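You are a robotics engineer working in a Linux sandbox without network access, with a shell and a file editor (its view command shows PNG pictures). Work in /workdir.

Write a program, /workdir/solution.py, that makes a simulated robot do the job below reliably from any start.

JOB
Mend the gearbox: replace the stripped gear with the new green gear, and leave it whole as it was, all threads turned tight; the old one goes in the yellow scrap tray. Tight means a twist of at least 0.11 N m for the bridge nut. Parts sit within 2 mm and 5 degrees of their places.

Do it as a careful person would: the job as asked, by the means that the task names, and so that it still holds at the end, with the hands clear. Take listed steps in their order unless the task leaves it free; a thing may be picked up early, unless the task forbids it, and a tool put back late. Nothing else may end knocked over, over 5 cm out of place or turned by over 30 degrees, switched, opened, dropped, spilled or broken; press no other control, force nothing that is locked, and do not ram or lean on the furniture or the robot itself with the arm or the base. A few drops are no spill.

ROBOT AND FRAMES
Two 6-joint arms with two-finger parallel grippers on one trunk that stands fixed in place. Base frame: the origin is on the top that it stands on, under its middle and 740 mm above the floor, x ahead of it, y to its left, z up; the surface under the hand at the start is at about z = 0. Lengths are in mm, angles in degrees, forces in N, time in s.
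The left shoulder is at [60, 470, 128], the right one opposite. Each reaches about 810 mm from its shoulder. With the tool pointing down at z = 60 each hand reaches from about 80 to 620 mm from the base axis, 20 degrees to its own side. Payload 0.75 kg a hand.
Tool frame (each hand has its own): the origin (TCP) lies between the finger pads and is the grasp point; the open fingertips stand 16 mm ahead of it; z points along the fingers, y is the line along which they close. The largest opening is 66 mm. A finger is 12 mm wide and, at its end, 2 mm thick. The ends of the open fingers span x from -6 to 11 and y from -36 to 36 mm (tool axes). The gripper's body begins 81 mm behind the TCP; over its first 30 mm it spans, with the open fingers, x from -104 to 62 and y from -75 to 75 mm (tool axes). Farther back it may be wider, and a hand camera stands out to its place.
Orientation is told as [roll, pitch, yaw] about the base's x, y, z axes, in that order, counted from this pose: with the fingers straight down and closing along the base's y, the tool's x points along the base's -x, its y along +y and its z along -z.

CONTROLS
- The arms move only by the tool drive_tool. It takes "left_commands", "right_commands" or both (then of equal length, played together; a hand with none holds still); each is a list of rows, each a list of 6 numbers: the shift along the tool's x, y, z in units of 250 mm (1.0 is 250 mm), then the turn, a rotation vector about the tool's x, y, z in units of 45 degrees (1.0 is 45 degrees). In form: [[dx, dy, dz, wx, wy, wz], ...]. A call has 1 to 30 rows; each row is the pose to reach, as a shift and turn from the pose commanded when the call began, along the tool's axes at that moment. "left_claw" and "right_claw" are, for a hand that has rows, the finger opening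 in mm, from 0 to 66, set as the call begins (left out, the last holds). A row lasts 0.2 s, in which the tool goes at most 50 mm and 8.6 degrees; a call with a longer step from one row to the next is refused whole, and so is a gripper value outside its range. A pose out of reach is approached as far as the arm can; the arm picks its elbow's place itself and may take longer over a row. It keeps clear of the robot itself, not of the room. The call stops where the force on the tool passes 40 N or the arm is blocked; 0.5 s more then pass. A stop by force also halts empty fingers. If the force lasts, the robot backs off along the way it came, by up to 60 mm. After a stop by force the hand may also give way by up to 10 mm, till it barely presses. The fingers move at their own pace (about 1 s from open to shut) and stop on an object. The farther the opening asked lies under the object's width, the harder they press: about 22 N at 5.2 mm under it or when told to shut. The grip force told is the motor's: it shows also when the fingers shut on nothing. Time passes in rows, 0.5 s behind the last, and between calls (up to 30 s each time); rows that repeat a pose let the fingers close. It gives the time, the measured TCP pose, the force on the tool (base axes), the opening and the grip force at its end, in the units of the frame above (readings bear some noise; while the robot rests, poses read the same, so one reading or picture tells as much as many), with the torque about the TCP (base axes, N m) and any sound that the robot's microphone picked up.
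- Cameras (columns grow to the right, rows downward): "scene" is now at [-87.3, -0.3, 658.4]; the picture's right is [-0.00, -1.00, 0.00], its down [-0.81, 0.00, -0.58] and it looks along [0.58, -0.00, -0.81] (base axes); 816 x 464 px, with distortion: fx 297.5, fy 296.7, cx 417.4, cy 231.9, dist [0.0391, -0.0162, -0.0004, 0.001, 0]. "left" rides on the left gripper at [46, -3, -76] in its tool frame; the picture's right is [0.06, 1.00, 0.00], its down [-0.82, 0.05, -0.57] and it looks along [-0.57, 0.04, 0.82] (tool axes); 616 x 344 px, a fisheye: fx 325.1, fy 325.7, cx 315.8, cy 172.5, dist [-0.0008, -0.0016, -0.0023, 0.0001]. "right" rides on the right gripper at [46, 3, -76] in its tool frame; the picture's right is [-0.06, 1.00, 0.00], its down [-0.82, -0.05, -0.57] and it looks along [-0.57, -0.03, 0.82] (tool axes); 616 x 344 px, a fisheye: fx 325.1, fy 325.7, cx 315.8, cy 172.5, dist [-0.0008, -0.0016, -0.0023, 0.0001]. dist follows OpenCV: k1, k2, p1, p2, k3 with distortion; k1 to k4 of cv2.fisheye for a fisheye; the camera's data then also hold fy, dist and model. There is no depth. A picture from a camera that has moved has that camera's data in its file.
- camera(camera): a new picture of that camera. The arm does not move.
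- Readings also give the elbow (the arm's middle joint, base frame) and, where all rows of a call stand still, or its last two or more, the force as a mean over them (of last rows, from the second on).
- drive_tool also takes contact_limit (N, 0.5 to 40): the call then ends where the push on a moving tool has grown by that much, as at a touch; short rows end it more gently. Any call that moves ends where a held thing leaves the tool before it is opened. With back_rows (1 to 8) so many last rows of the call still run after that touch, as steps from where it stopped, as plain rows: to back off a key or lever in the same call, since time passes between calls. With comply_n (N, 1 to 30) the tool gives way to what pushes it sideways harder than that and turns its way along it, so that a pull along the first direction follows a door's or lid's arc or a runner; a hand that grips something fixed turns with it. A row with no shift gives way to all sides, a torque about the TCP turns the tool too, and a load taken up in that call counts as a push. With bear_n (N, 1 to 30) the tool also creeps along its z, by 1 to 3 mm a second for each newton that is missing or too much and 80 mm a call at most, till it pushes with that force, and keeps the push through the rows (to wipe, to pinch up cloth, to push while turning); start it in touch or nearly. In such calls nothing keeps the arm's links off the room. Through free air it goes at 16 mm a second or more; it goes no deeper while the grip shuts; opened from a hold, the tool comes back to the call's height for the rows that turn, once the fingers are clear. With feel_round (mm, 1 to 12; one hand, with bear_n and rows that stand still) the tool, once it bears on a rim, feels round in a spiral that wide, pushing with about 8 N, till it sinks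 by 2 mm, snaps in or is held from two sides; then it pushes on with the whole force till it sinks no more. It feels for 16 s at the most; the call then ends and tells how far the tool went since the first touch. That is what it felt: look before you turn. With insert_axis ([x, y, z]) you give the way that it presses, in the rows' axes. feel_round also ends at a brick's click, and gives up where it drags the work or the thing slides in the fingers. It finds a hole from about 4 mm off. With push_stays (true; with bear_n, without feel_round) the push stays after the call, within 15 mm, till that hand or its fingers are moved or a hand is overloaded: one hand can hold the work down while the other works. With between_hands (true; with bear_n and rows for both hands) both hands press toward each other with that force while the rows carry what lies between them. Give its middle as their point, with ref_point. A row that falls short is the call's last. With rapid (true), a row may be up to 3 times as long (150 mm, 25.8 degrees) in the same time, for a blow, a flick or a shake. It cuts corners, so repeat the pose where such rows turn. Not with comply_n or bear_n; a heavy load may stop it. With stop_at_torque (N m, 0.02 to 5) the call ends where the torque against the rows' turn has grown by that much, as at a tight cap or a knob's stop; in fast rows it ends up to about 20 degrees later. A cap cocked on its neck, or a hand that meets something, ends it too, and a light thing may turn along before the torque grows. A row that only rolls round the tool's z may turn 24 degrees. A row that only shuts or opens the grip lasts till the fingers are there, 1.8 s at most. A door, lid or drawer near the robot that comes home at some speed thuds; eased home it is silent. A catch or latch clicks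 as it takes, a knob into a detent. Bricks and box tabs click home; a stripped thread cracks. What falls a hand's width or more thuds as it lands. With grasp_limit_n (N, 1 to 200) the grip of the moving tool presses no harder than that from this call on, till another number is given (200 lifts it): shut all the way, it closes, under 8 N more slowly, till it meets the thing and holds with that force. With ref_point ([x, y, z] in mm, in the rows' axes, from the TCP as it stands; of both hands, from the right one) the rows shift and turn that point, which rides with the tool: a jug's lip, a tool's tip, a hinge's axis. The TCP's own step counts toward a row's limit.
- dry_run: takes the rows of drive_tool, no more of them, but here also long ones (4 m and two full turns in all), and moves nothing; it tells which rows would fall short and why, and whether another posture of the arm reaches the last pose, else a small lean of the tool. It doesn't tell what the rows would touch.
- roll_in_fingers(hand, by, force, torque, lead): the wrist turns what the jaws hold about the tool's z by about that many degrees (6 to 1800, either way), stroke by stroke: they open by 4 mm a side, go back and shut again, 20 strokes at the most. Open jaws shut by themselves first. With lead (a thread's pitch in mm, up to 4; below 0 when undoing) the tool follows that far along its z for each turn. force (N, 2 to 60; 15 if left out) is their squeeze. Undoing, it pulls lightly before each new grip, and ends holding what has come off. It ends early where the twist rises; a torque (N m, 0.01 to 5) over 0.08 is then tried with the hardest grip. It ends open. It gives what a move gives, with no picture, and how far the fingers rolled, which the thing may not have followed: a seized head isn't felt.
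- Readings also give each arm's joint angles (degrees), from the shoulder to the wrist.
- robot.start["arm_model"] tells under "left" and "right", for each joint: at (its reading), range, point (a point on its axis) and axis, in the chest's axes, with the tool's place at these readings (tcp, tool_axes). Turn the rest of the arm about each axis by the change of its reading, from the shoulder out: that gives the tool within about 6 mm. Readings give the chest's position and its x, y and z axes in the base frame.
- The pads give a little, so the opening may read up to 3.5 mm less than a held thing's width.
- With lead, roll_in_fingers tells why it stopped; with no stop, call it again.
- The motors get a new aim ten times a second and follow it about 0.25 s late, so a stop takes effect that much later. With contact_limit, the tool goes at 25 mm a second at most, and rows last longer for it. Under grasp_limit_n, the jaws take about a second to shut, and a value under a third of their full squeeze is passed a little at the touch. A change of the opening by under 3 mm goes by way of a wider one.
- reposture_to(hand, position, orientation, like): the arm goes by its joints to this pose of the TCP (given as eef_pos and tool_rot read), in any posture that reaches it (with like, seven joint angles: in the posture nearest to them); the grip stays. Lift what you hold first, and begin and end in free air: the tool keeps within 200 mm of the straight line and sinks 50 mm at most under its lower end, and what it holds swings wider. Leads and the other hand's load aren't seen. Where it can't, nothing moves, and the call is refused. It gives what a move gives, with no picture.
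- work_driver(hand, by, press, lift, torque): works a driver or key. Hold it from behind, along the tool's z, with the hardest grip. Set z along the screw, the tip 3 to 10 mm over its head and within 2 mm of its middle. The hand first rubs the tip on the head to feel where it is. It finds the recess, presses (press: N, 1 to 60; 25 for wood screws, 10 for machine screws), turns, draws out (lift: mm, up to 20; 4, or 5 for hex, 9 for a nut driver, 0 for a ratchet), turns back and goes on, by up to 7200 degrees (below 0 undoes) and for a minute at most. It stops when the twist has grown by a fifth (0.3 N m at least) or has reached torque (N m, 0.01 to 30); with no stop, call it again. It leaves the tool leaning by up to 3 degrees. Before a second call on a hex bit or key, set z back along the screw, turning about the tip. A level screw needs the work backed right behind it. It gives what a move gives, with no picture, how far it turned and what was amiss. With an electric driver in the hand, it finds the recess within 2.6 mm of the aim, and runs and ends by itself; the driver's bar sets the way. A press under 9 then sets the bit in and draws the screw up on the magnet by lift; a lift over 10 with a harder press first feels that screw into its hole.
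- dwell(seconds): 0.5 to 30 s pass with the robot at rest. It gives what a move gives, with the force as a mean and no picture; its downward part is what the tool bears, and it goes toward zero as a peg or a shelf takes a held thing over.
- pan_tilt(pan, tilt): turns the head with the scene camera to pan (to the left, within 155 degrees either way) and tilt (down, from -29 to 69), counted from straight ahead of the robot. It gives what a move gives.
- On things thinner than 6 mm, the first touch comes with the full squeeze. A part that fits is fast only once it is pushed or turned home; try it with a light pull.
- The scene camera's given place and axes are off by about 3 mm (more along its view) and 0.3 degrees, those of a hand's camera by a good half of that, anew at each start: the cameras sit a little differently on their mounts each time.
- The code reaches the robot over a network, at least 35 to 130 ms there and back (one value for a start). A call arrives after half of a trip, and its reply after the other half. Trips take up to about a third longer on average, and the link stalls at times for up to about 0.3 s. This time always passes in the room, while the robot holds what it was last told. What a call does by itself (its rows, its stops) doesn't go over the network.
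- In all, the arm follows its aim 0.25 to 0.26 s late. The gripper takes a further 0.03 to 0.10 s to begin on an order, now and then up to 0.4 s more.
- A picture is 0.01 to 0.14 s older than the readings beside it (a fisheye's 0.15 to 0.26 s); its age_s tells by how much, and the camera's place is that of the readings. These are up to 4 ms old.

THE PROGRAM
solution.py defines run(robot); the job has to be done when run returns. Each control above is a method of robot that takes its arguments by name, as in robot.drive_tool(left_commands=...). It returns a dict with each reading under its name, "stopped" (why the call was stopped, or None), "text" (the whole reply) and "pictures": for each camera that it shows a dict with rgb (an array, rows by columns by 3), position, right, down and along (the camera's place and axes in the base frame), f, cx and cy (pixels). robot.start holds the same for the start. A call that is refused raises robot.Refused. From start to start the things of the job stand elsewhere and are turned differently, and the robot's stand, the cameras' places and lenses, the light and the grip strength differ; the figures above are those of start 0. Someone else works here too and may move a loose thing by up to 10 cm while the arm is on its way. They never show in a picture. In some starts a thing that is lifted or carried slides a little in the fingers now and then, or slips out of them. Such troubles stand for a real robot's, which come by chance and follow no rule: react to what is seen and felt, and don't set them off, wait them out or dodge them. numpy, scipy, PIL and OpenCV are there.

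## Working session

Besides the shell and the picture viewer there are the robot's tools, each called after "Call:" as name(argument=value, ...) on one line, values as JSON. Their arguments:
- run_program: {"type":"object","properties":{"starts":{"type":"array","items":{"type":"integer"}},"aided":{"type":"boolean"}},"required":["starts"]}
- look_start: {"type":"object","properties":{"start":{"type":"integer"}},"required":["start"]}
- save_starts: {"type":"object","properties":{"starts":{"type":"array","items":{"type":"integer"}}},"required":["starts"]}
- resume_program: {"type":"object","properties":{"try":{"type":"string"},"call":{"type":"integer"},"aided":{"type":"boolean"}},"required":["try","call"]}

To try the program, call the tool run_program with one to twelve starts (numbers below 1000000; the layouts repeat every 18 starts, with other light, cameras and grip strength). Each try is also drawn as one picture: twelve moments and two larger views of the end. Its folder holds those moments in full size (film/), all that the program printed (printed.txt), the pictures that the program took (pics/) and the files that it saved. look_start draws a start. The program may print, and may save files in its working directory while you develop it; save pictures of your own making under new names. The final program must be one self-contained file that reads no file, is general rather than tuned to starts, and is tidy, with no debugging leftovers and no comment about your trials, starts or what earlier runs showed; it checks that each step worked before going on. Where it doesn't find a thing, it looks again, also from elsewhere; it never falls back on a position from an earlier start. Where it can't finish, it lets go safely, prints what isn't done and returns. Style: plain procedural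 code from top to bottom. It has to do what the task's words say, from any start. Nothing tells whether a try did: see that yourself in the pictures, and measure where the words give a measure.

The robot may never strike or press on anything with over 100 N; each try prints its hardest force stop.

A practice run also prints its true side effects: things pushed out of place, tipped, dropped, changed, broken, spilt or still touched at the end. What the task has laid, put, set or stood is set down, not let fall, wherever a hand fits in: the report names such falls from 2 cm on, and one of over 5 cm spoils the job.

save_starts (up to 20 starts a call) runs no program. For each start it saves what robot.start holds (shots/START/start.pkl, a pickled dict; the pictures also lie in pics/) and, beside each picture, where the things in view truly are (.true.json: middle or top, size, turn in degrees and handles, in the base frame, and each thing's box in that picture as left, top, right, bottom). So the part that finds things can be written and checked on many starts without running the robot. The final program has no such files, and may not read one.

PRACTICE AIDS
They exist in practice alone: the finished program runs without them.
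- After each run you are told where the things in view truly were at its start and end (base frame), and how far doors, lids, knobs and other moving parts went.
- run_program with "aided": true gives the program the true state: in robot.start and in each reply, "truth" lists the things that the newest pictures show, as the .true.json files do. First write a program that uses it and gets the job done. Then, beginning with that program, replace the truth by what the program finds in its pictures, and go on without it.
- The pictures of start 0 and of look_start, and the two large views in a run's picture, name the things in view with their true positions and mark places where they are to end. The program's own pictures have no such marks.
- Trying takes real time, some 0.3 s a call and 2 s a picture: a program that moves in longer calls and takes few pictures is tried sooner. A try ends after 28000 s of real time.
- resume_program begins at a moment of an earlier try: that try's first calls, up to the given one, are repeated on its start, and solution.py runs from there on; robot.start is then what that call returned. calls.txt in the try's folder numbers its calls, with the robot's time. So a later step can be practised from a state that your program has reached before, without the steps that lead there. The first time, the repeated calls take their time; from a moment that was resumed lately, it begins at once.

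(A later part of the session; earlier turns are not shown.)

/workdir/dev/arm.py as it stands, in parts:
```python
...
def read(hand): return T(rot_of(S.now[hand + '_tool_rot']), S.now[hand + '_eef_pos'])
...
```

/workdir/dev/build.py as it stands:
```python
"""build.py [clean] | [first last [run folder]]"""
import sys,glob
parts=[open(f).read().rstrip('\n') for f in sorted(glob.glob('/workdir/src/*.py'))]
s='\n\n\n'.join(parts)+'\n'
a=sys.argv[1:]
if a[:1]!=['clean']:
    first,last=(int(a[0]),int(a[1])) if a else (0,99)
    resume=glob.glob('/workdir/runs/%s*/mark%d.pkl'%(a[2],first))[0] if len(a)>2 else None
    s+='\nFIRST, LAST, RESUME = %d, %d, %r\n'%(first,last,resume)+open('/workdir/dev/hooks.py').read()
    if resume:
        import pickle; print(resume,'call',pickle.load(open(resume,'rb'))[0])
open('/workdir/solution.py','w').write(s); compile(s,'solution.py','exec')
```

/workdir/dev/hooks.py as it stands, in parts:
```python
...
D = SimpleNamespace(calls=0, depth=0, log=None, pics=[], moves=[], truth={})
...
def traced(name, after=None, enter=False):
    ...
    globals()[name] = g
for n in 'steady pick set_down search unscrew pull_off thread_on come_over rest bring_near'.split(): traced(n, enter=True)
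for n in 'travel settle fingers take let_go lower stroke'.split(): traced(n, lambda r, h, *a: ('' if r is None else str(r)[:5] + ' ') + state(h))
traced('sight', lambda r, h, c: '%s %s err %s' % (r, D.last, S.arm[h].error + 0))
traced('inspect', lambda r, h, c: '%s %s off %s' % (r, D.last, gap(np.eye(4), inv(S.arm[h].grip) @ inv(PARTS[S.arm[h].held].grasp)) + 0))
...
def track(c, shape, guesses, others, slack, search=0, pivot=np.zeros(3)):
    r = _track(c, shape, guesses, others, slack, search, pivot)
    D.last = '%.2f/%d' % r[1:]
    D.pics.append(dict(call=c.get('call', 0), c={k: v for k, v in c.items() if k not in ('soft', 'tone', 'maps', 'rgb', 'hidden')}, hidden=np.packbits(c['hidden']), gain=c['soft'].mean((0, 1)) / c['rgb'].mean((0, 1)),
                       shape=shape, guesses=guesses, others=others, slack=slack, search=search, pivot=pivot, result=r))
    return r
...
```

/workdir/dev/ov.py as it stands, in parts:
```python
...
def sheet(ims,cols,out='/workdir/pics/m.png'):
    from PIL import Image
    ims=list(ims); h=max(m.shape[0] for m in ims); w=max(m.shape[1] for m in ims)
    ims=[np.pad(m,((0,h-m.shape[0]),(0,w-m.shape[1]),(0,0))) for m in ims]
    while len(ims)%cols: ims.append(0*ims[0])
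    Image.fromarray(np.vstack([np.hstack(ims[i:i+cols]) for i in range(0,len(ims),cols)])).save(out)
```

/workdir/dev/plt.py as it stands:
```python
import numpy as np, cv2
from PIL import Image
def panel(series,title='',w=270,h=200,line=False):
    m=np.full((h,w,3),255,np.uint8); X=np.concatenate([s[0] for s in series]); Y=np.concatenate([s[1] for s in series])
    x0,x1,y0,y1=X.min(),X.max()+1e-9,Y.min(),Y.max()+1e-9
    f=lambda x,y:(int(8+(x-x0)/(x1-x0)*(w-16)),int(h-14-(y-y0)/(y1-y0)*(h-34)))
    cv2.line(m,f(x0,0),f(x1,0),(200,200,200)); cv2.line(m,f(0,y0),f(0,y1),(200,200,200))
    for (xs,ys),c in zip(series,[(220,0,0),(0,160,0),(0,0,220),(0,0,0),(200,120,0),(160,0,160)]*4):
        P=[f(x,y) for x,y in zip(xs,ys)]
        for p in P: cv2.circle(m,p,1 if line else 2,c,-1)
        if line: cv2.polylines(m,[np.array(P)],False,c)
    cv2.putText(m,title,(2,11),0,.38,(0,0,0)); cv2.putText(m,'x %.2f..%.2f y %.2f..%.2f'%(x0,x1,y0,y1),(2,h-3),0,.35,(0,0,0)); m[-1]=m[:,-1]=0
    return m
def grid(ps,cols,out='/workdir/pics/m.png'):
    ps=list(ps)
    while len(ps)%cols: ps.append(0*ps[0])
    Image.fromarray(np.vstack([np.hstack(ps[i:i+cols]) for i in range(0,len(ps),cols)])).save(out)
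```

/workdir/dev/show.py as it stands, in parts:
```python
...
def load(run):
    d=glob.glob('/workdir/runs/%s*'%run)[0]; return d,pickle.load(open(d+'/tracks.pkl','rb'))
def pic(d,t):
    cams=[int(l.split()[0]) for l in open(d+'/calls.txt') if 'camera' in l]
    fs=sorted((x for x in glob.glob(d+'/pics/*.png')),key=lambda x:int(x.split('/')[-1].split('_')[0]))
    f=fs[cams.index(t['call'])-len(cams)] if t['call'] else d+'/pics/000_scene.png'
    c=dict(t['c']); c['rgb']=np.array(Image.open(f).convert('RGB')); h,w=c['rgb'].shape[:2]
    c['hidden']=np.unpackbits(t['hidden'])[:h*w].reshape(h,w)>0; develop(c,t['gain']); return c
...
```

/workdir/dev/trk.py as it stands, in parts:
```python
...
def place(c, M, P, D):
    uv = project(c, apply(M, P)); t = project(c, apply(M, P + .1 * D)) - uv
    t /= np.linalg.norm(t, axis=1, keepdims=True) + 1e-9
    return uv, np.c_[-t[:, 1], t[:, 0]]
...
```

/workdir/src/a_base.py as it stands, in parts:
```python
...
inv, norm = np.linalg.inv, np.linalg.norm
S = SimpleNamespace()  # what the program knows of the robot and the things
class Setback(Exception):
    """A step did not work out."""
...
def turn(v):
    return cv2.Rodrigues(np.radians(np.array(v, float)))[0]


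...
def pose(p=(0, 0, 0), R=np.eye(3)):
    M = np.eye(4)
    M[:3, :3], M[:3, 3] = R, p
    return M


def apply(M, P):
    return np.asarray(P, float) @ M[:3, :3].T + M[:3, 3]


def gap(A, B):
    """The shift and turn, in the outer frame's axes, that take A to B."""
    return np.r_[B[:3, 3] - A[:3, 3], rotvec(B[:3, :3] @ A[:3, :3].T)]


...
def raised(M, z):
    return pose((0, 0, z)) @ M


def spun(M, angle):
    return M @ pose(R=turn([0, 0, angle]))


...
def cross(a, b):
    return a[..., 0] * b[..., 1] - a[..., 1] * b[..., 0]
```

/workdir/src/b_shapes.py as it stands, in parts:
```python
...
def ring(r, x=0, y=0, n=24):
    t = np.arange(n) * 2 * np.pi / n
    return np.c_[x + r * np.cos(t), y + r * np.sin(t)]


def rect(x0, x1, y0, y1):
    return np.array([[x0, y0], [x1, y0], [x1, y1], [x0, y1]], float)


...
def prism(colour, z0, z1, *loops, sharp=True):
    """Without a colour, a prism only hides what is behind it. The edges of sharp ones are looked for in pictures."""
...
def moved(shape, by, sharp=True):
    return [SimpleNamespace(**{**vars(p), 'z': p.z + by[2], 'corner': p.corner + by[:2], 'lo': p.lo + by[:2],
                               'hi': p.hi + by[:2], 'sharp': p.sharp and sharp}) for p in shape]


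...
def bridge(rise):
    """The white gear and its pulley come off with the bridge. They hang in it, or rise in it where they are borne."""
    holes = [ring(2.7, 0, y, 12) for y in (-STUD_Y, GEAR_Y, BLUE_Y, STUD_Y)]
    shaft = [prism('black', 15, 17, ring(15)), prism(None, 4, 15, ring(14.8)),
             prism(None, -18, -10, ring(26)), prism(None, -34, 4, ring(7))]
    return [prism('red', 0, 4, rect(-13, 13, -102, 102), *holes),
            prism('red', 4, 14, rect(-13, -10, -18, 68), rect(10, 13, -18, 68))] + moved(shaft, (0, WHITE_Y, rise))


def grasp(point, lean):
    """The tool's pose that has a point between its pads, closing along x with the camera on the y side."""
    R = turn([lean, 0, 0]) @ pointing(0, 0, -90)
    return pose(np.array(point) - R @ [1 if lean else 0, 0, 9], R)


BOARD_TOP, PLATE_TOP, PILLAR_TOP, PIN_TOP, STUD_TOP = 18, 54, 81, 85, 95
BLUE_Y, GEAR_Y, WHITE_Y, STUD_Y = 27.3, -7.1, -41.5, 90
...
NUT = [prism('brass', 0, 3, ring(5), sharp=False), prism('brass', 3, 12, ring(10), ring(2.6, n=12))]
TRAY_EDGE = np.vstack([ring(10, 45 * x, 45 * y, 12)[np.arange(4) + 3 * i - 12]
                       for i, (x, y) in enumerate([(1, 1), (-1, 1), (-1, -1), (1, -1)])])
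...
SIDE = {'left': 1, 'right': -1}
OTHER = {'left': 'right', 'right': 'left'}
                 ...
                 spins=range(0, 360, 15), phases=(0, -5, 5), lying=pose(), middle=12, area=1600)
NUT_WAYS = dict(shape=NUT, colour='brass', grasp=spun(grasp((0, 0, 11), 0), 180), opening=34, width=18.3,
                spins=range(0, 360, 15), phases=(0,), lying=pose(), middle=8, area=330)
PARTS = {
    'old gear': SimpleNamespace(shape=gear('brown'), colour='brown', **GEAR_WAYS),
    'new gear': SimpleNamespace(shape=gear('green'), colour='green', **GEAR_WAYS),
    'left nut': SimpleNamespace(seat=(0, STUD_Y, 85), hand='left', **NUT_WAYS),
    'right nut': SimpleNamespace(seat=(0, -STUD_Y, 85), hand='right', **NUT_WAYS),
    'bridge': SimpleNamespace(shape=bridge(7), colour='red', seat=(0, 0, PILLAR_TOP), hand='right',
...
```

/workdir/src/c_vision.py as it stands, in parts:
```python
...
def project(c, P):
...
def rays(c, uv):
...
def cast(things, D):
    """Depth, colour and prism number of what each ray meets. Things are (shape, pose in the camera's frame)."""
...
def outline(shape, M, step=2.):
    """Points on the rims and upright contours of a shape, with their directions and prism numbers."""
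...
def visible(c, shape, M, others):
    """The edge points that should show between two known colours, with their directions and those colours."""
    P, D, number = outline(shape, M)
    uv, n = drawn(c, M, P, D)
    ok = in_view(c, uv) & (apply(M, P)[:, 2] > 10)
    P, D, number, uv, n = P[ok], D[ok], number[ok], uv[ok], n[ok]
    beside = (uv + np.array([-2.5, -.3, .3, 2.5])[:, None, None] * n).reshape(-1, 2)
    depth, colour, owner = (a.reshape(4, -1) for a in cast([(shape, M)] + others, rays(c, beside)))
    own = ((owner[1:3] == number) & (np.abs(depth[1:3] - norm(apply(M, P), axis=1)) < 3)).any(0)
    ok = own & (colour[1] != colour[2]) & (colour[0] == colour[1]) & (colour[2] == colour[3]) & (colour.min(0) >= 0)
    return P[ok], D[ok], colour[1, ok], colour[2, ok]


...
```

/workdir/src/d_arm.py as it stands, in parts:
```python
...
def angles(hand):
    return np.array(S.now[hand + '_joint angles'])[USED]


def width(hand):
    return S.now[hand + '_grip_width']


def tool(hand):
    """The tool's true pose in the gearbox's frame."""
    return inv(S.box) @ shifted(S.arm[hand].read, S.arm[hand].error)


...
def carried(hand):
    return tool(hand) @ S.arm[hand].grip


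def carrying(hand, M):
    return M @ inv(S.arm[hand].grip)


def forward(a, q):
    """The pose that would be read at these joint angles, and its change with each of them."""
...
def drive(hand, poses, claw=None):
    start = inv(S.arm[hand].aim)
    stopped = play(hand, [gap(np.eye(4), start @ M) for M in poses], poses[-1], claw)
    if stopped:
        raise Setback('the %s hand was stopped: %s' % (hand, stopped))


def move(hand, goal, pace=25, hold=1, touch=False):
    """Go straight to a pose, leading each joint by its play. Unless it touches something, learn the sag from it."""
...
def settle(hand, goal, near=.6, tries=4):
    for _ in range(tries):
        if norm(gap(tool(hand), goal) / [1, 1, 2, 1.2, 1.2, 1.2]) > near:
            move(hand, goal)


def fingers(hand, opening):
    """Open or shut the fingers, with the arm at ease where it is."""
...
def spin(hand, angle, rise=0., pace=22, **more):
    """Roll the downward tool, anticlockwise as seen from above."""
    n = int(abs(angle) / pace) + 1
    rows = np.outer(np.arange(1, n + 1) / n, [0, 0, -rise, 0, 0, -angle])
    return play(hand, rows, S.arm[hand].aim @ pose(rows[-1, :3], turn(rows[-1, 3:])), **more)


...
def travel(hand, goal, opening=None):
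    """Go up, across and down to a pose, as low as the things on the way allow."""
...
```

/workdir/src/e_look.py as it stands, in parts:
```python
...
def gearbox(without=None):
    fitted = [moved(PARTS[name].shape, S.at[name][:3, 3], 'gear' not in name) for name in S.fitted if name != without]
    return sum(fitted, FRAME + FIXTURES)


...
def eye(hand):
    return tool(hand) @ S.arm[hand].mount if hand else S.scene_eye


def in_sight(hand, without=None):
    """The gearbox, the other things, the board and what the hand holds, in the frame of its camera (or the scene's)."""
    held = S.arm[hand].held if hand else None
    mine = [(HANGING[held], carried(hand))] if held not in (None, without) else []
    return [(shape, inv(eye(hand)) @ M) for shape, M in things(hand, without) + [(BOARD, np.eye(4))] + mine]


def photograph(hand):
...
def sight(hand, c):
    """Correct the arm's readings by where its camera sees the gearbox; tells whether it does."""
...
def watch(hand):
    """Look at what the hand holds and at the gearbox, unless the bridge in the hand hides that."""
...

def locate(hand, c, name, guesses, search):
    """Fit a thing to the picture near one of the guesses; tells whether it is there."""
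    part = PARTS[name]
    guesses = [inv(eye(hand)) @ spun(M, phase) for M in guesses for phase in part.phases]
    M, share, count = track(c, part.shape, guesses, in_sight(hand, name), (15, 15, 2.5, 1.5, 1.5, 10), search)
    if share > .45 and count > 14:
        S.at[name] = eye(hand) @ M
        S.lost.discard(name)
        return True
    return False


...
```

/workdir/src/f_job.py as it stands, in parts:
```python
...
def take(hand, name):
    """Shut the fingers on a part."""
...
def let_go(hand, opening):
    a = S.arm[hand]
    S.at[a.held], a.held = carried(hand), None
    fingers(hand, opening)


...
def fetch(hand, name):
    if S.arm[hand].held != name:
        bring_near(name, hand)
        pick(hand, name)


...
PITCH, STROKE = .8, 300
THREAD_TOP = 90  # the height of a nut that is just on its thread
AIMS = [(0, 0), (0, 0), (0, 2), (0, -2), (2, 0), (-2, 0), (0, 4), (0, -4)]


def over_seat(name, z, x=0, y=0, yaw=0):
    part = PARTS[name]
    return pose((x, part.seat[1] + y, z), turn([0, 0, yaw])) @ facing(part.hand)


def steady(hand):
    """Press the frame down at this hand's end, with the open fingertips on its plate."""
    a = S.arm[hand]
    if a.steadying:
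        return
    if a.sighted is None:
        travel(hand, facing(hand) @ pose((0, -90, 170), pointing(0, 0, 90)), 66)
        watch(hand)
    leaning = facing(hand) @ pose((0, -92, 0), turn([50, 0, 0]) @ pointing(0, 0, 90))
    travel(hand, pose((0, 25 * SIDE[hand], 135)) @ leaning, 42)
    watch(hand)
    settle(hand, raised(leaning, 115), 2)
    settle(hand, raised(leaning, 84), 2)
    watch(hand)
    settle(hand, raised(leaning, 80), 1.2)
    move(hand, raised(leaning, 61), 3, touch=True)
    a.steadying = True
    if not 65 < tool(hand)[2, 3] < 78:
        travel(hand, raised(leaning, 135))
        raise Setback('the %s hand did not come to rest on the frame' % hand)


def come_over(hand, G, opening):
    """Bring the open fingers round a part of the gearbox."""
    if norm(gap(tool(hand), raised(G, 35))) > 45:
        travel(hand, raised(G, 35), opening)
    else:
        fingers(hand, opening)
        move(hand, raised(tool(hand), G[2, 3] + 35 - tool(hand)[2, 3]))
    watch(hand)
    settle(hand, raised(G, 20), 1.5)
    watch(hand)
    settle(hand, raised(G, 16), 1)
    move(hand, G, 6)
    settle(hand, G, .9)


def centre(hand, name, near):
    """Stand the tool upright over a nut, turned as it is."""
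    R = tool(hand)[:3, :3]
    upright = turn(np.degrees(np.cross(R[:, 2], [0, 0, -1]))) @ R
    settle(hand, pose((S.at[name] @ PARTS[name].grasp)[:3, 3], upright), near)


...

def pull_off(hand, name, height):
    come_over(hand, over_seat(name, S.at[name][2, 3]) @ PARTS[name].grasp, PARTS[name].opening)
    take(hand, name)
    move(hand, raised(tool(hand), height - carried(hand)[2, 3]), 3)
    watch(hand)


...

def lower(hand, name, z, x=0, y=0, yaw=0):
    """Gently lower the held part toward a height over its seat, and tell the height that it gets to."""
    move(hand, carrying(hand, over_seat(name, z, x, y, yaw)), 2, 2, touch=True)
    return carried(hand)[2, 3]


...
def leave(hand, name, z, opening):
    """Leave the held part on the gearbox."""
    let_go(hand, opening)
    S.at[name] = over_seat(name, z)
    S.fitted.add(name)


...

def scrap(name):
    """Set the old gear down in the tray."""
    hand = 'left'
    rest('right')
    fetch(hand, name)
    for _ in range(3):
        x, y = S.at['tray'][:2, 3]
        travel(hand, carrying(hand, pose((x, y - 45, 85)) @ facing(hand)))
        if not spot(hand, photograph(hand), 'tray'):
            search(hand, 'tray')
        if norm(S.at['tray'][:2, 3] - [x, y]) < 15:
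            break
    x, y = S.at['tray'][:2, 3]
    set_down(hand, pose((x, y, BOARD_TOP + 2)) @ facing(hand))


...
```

View /workdir/pics/m.png

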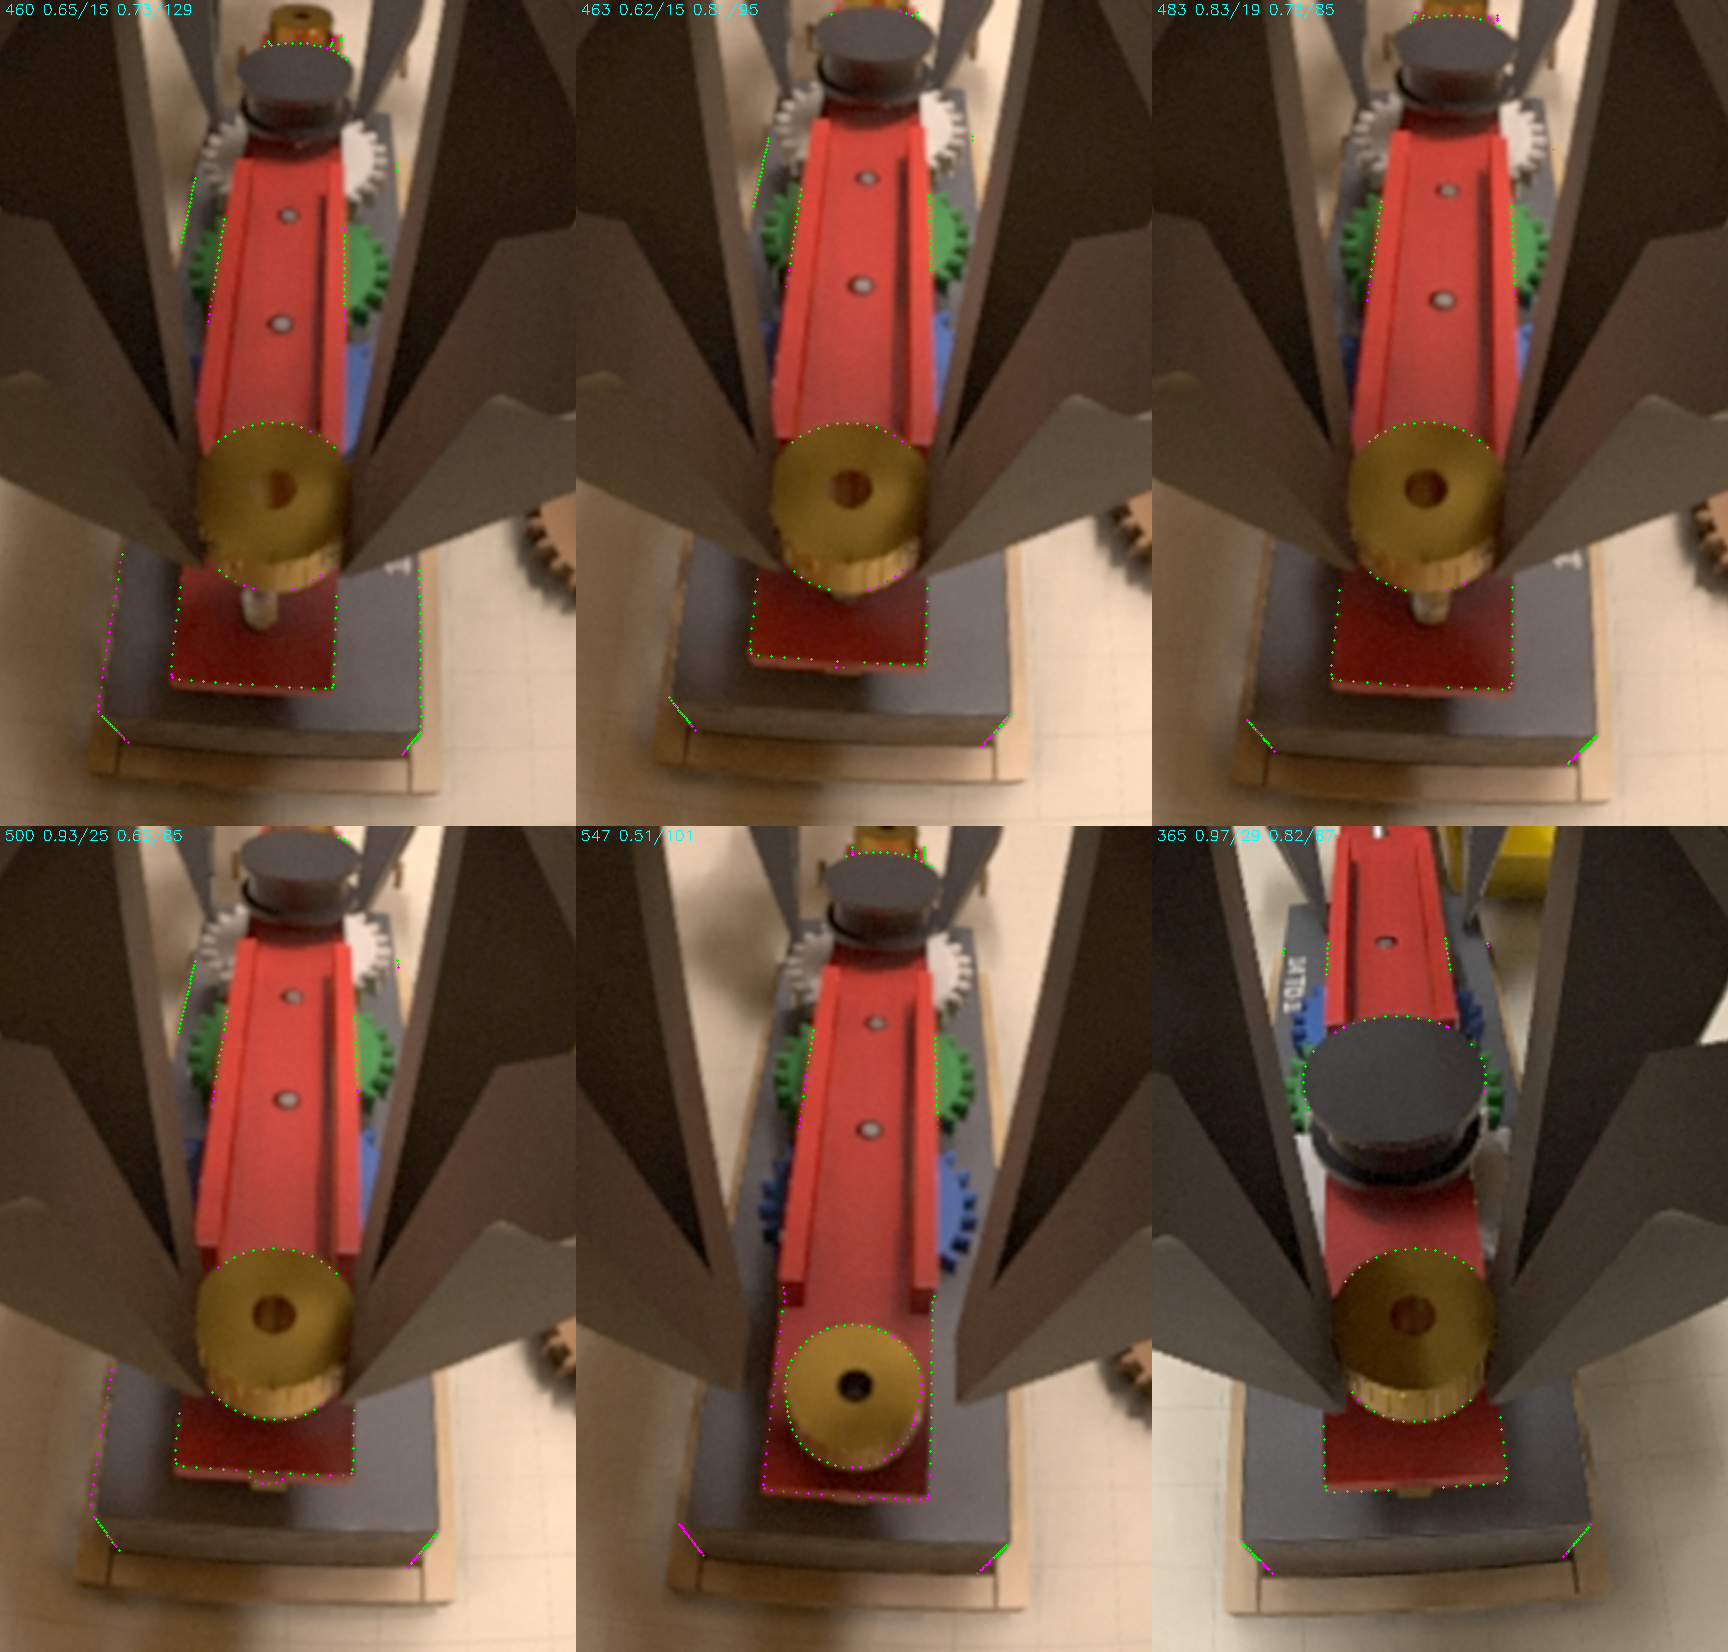

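```bash
cd /workdir && cat > dev/t11.py <<'E'
import pickle,sys,glob
sys.path.insert(0,'/workdir/dev')
from plt import panel,grid
for f in ('a_base','b_shapes','c_vision','d_arm'): exec(open('/workdir/src/%s.py'%f).read())
np.set_printoptions(precision=2,suppress=True,linewidth=200)
ps=[]
for run in sys.argv[1:]:
  moves,arms=pickle.load(open(glob.glob('/workdir/runs/%s*/moves.pkl'%run)[0],'rb'))
  for h in ('left','right'):
    a=arms[h]; R=[]
    for m in moves:
        if m['hand']!=h or m['touch']: continue
        J=forward(a,m['q1'])[1]; Ji=np.linalg.inv(J)
        R.append((Ji@gap(m['r0'],m['r1']),Ji@gap(m['r1'],m['aim1']),Ji@gap(m['r0'],m['goal']),gap(m['goal'],m['r1']),Ji@m['sag']))
    R=np.array(R); ok=np.abs(R[:,3,:3]).max(1)<6; R=R[ok]
    print(run,h,len(R),'rms',np.sqrt((R[:,3]**2).mean(0)),'sag',R[:,4].mean(0),R[:,4].std(0))
    for j in range(6): ps.append(panel([(np.tanh(R[:,0,j]/.5),R[:,1,j])],'%s j%d lag vs tanh(moved/.5)'%(h,j)))
grid(ps,6)
E
python3 dev/t11.py 023
```

```text
023 left 67 rms [1.15 1.39 1.37 0.2  0.28 0.54] sag [ 0.16  0.2   1.86 -0.52 -0.65 -0.05] [0.07 0.19 0.37 0.31 0.29 0.44]
023 right 82 rms [0.71 1.02 1.45 0.23 0.21 0.21] sag [ 0.08 -0.29 -0.12 -0.   -0.07  0.14] [0.09 0.16 0.21 0.11 0.21 0.17]
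```

View /workdir/pics/m.png

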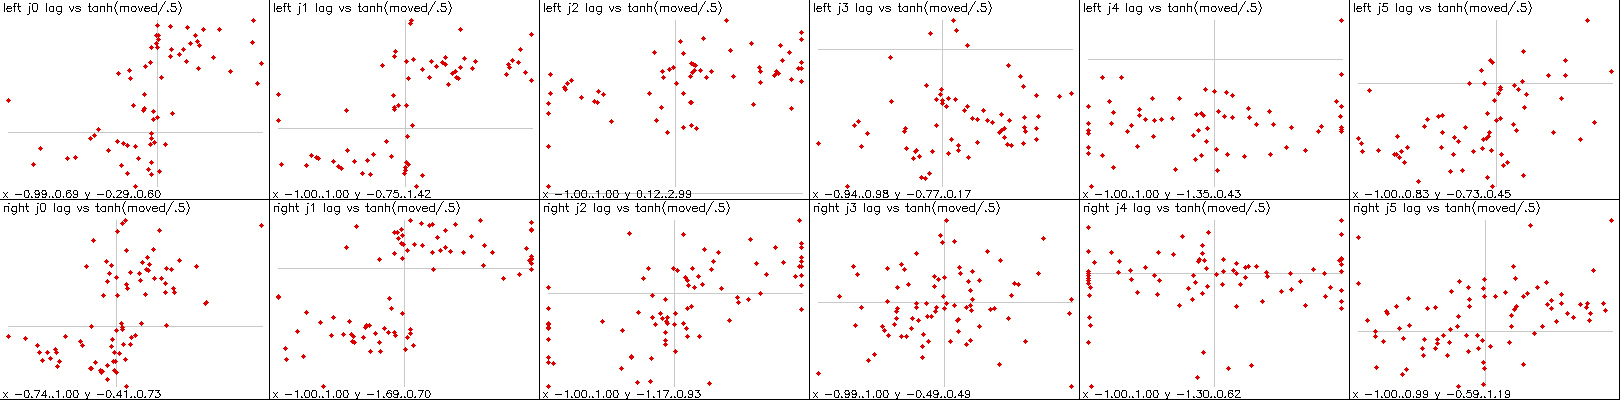

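```bash
cd /workdir && python3 - <<'E'
s=open('src/c_vision.py').read()
s=s.replace('''    """The edge points that should show between two known colours, with their directions and those colours."""''','''    """The edge points that should show, with their directions and the colours on their two sides (-1: not known)."""''')
s=s.replace('''    ok = own & (colour[1] != colour[2]) & (colour[0] == colour[1]) & (colour[2] == colour[3]) & (colour.min(0) >= 0)
    return P[ok], D[ok], colour[1, ok], colour[2, ok]''','''    known = (colour[1] != colour[2]) & (colour[0] == colour[1]) & (colour[2] == colour[3]) & (colour.min(0) >= 0)
    crease = creases & (colour == colour[0]).all(0) & (owner[0] == owner[3]) & (owner[0] == number) & convex(depth)
    ok = own & (known | crease)
    return P[ok], D[ok], colour[1, ok], colour[2, ok]''')
open('/tmp/c_try.py','w').write(s)
E
cat > dev/t12.py <<'E'
import sys; sys.path.insert(0,'/workdir/dev')
from show import *
import show
np.set_printoptions(precision=1,suppress=True,linewidth=200)
d,T=load('023'); ims=[]
for n in (463,547,365):
    t=[t for t in T if t['call']==n][-1]; c=pic(d,t); M=t['result'][0]
    P=np.vstack([outline(t['shape'],M,1.)[0]]+[np.c_[ring(2.5,0,y,12),np.full(12,85)] for y in (27.3,-7.1)])
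    dep=cast([(t['shape'],M)]+t['others'],rays(c,project(c,apply(M,P))))[0]; P=P[dep>norm(apply(M,P),axis=1)-2]
    s=4; im=cv2.resize((255*(c['rgb']/255.)**.7).astype(np.uint8),None,fx=s,fy=s,interpolation=cv2.INTER_CUBIC)
    for p in project(c,apply(M,P)): cv2.circle(im,tuple(np.rint((p+.5)*s-.5).astype(int).tolist()),1,(0,255,255),-1)
    ims.append(np.ascontiguousarray(im[::-1,::-1][:,215*s:395*s]))
sheet(ims,3)
E
python3 dev/t12.py
```

```text
(no output)
```

View /workdir/pics/m.png

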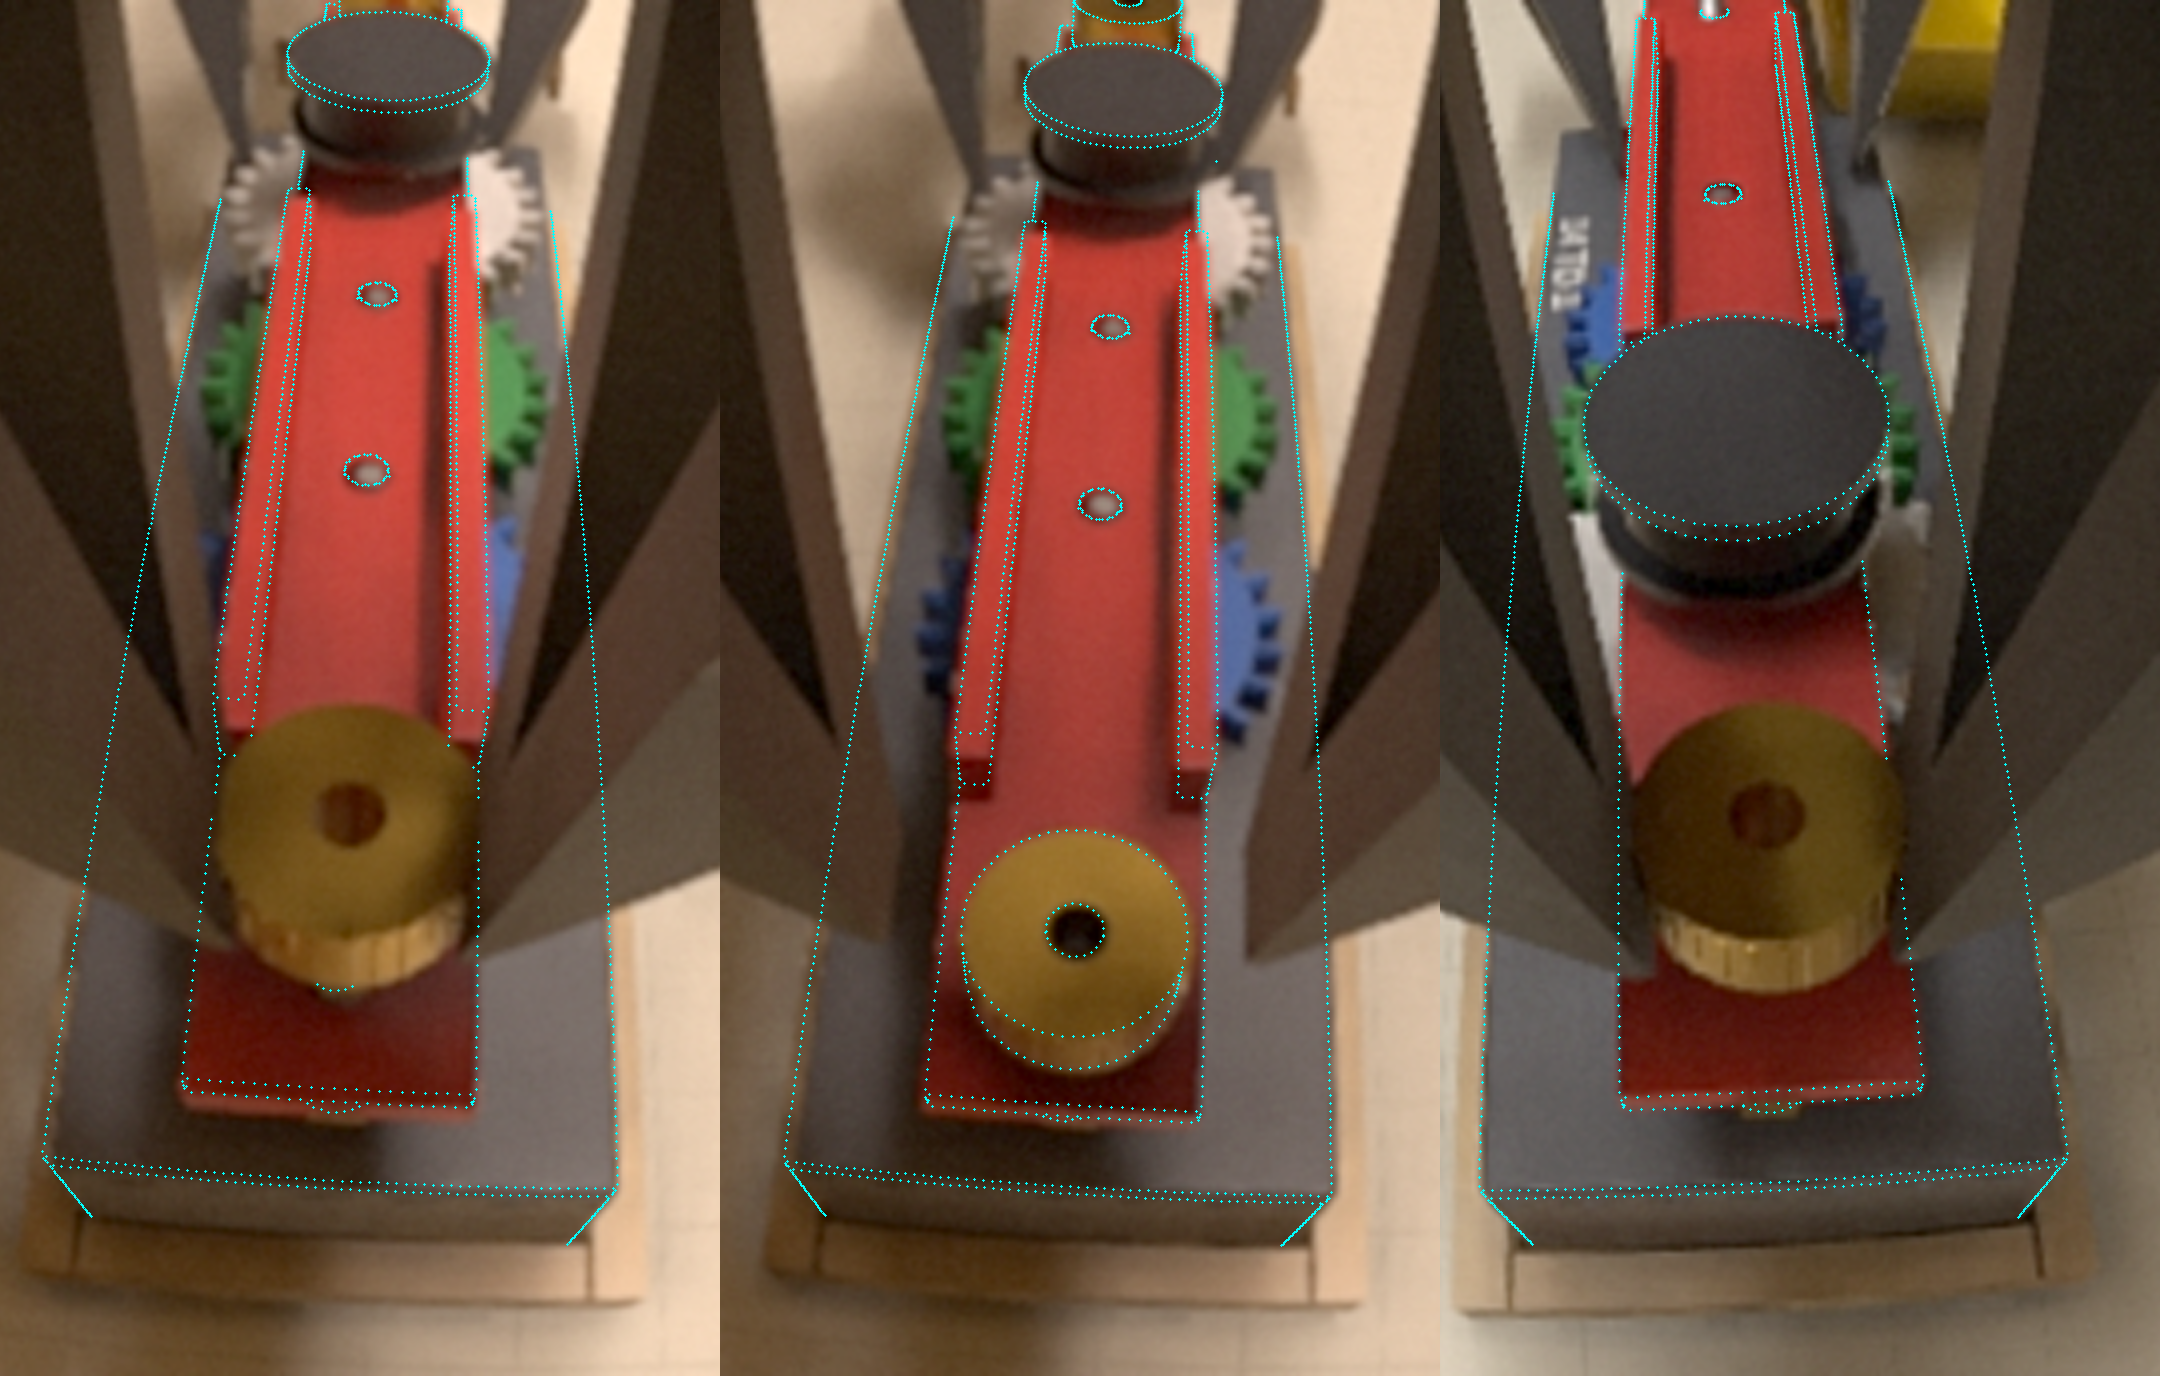

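```bash
cd /workdir && python3 - <<'E'
s=open('src/b_shapes.py').read()
s=s.replace("rect(-13, -10, -18, 68), rect(10, 13, -18, 68)","rect(-13, -10, -18, 70), rect(10, 13, -18, 70)")
s=s.replace('''    shaft = [prism('black', 15, 17, ring(15)), prism(None, 4, 15, ring(14.8)),
             prism(None, -18, -10, ring(26)), prism(None, -34, 4, ring(7))]''','''    shaft = moved(PULLEY, (0, 0, 4)) + [prism(None, -18, -10, ring(26)), prism(None, -34, 4, ring(7))]''')
s=s.replace("TRAY_EDGE =","PULLEY = [prism('black', 11, 13, ring(15)), prism(None, 0, 11, ring(14.8))]\nTRAY_EDGE =")
s=s.replace("spun(grasp((0, 0, 11), 0), 180)","spun(grasp((0, 0, 12), 0), 180)")
open('src/b_shapes.py','w').write(s)

s=open('src/d_arm.py').read()
s=s.replace('''    for _ in range(tries):
        if norm(gap(tool(hand), goal) / [1, 1, 2, 1.2, 1.2, 1.2]) > near:
            move(hand, goal)
''','''    """Move again until the tool is near a pose. Where something keeps it off, that is not taken for sag."""
    sag = S.arm[hand].sag.copy()
    for _ in range(tries):
        if norm(gap(tool(hand), goal) / [1, 1, 2, 1.2, 1.2, 1.2]) > near:
            move(hand, goal)
    if norm(gap(tool(hand), goal)[:3]) > 5:
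        S.arm[hand].sag = sag
        raise Setback('something is in the way of the %s hand' % hand)
''')
open('src/d_arm.py','w').write(s)

s=open('src/f_job.py').read()
s=s.replace('''AIMS = [(0, 0), (0, 0), (0, 2), (0, -2), (2, 0), (-2, 0), (0, 4), (0, -4)]
''','''SWING = 115  # the tool's height at which open fingers clear the bridge's ribs
NUT_OPENING = 26.5
# Offsets (x, y, yaw) for feeling: round a pin, and with the bridge swinging about the white gear's pin.
SPIRAL = [(0, 0, 0)] + [(r * np.sin(a), r * np.cos(a), 0) for r, a in zip(np.linspace(2, 4.5, 18), np.arange(18) * .9)]
SWIVEL = [(np.radians(a) * WHITE_Y, y, a) for y in (0, -1.5, 1.5, -3, 3) for a in (0, 1, 0, -1)]
''')
a=s.index("def centre("); b=s.index("def pull_off")
s=s[:a]+'''def centre(hand, name, z, near):
    """Stand the tool upright over a nut, turned as it is."""
    R = tool(hand)[:3, :3]
    settle(hand, pose((*PARTS[name].seat[:2], z), turn(np.degrees(np.cross(R[:, 2], [0, 0, -1]))) @ R), near)


def stroke(hand, name, way, **more):
    """Swing the open fingers back, take the nut and turn it: way 1 undoes it. Tells whether the twist stopped it."""
    part, z = PARTS[name], S.at[name][2, 3]
    centre(hand, name, SWING, 1.6)
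    spin(hand, -way * STROKE / 2 - SIDE[hand] * angles(hand)[5])
    centre(hand, name, z + part.grasp[2, 3], 1.1)
    fingers(hand, 0)
    if abs(width(hand) - part.width) > 4:
        fingers(hand, NUT_OPENING)
        raise Setback('the fingers did not get hold of the ' + name)
    start = angles(hand)[5]
    stopped = spin(hand, way * STROKE, way * PITCH * STROKE / 360, 20, **more)
    z += way * PITCH * abs(angles(hand)[5] - start) / 360
    S.at[name] = over_seat(name, np.clip(z, part.seat[2], THREAD_TOP))
    return stopped


def unscrew(hand, name):
    come_over(hand, over_seat(name, SWING - PARTS[name].grasp[2, 3]) @ PARTS[name].grasp, NUT_OPENING)
    for strokes in (int((THREAD_TOP + .7 - S.at[name][2, 3]) / PITCH * 360 / STROKE) + 1, 2, 2):
        for _ in range(strokes):
            if width(hand) < NUT_OPENING - 3:
                fingers(hand, NUT_OPENING)
            stroke(hand, name, 1)
        G = tool(hand)
        take(hand, name)
        move(hand, raised(G, 7), 2, 2, touch=True)
        sight(hand, photograph(hand))
        if carried(hand)[2, 3] > THREAD_TOP + 3:
            move(hand, raised(tool(hand), 12), 5)
            return
        move(hand, G, 2, touch=True)
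        leave(hand, THREAD_TOP, NUT_OPENING)
    raise Setback('the %s does not come off' % name)


'''+s[b:]
s=s.replace('''    if norm(gap(tool(hand), raised(G, 35))) > 45:
        travel(hand, raised(G, 35), opening)
    else:
        fingers(hand, opening)
        move(hand, raised(tool(hand), G[2, 3] + 35 - tool(hand)[2, 3]))
    watch(hand)
    settle(hand, raised(G, 20), 1.5)
    watch(hand)
    settle(hand, raised(G, 16), 1)
    move(hand, G, 6)
''','''    travel(hand, raised(G, 28), opening)
    watch(hand)
    settle(hand, raised(G, 16), 1.5)
    watch(hand)
    settle(hand, raised(G, 14), 1)
    move(hand, G, 6)
''')
a=s.index("def lower("); b=s.index("def scrap(")
s=s[:a]+'''def lower(hand, z, x=0, y=0, yaw=0):
    """Lower the held part toward a height over its seat, pressing lightly at most; tells the height that it gets to."""
    while True:
        before = carried(hand)[2, 3]
        move(hand, carrying(hand, over_seat(S.arm[hand].held, max(z, before - 12), x, y, yaw)), 2, 2, touch=True)
        if z >= before - 12 or carried(hand)[2, 3] > before - 6:
            return carried(hand)[2, 3]


def line_up(hand, z, x=0):
    M = over_seat(S.arm[hand].held, z, x)
    settle(hand, carrying(hand, M), 1.2)
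    watch(hand)
    settle(hand, carrying(hand, M))


def feel_in(hand, blocked, depth, offsets):
    """Move the held part about on its pin until it sinks from the height at which a pin beside its hole blocks it."""
    for offset in offsets:
        if lower(hand, blocked - depth, *offset) < blocked - .4 * depth:
            return
    move(hand, carrying(hand, over_seat(S.arm[hand].held, blocked + 8)), 3, touch=True)
    raise Setback('the %s does not go on' % S.arm[hand].held)


def bring_over(name, height):
    hand = PARTS[name].hand
    fetch(hand, name)
    steady(OTHER[hand])
    travel(hand, carrying(hand, over_seat(name, height)))
    watch(hand)


def fit_gear(name):
    hand = PARTS[name].hand
    bring_over(name, 103)
    line_up(hand, PIN_TOP + 5)
    feel_in(hand, PIN_TOP - .5, 9, SPIRAL)
    for yaw in (0, 4, -4, 8, -8, 0):
        if lower(hand, PLATE_TOP - 4, yaw=yaw) < PLATE_TOP + 3:
            leave(hand, PLATE_TOP, PARTS[name].opening)
            move(hand, raised(tool(hand), 35), 10)
            return
    move(hand, carrying(hand, over_seat(name, 98)), 3)
    raise Setback('the new gear does not mesh')


def fit_bridge(name):
    part, hand = PARTS[name], PARTS[name].hand
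    if name not in S.fitted:
        if not S.arm[hand].held:
            travel(hand, over_seat(name, 115) @ part.grasp, 66)
            watch(hand)
        bring_over(name, 134)
        line_up(hand, 124)
        feel_in(hand, 110, 9, SPIRAL)
        line_up(hand, STUD_TOP + 4)
        feel_in(hand, STUD_TOP, 9, SWIVEL)
        lower(hand, PILLAR_TOP - 5)
        leave(hand, PILLAR_TOP, part.opening)
    for twist in (6, -12, 18, None):
        travel(hand, over_seat(name, 108) @ part.grasp, 66)
        rise = pulley_rise(hand, watch(hand))
        if rise < 3.5:
            return
        if twist:
            come_over(hand, grasp((0, WHITE_Y, PULLEY_SEAT + rise + 10), 0), 44)
            fingers(hand, 0)
            spin(hand, twist, pace=2)
            move(hand, raised(tool(hand), -rise - 3), 2, touch=True)
            fingers(hand, 44)
            come_over(hand, S.at[name] @ part.grasp, part.opening)
            take(hand, name)
            lower(hand, PILLAR_TOP - 8)
            leave(hand, PILLAR_TOP, part.opening)
    raise Setback('the white gear does not mesh')


def screw_on(name):
    hand = PARTS[name].hand
    if name not in S.fitted:
        bring_over(name, 107)
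        line_up(hand, STUD_TOP + 4, 4)
        blocked = lower(hand, STUD_TOP - 6, 4)  # a touch with the hole beside the stud gives the height to sink from
        if blocked > THREAD_TOP + 1.3:
            move(hand, carrying(hand, over_seat(name, blocked + 4, 4)), 3)
            settle(hand, carrying(hand, over_seat(name, blocked + 4)))
            feel_in(hand, blocked, 6, SPIRAL)
        lower(hand, THREAD_TOP - 4)
        leave(hand, THREAD_TOP, NUT_OPENING)
        centre(hand, name, SWING + 5, 1.6)
        watch(hand)
    else:
        steady(OTHER[hand])
        come_over(hand, over_seat(name, SWING - PARTS[name].grasp[2, 3]) @ PARTS[name].grasp, NUT_OPENING)
    for _ in range(12):
        if stroke(hand, name, -1, stop_at_torque=.15):
            for _ in range(8):
                spin(hand, -2.5, pace=2)
                if S.now[hand + '_moment'][2] > .3:
                    break
            tight = S.now[hand + '_moment'][2] > .22
            drive(hand, [S.arm[hand].aim] * 3, NUT_OPENING)
            if tight:
                move(hand, raised(tool(hand), 22), 10)
                return
        else:
            fingers(hand, NUT_OPENING)
    raise Setback('the %s does not get tight' % name)


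'''+s[b:]
s=s.replace('''def steady(hand):''','''def leave(hand, z, opening):
    """Leave the held part on the gearbox."""
    name = S.arm[hand].held
    let_go(hand, opening)
    S.at[name] = over_seat(name, z)
    S.fitted.add(name)


def steady(hand):''')
open('src/f_job.py','w').write(s)

s=open('src/e_look.py').read()
s=s.replace('''def locate(''','''def pulley_rise(hand, c):
    """How far the pulley, and the white gear with it, stands above its place."""
    guesses = [inv(eye(hand)) @ pose((0, WHITE_Y, PULLEY_SEAT + z)) for z in (0, 4, 8)]
    others = in_sight(hand, 'bridge') + [(PARTS['bridge'].shape[:2], inv(eye(hand)) @ S.at['bridge'])]
    M, share, count = max((track(c, PULLEY, [G], others, (.7, .7, 5, .3, .3, .3)) for G in guesses), key=lambda f: f[2])
    if share < .4:
        raise Setback('the pulley does not show')
    return (eye(hand) @ M)[2, 3] - PULLEY_SEAT


def locate(''')
open('src/e_look.py','w').write(s)
s=open('src/b_shapes.py').read()
s=s.replace("BOARD_TOP, PLATE_TOP, PILLAR_TOP, PIN_TOP, STUD_TOP = 18, 54, 81, 85, 95","BOARD_TOP, PLATE_TOP, PILLAR_TOP, PIN_TOP, PULLEY_SEAT, STUD_TOP = 18, 54, 81, 85, 92, 95")
open('src/b_shapes.py','w').write(s)
s=open('dev/hooks.py').read()
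s=s.replace("pull_off thread_on come_over","pull_off feel_in come_over").replace("traced('sight'","traced('pulley_rise', lambda r, *a: '%.1f %s' % (r, D.last))\ntraced('sight'")
open('dev/hooks.py','w').write(s)
E
python3 dev/build.py
```

```text
(no output)
```

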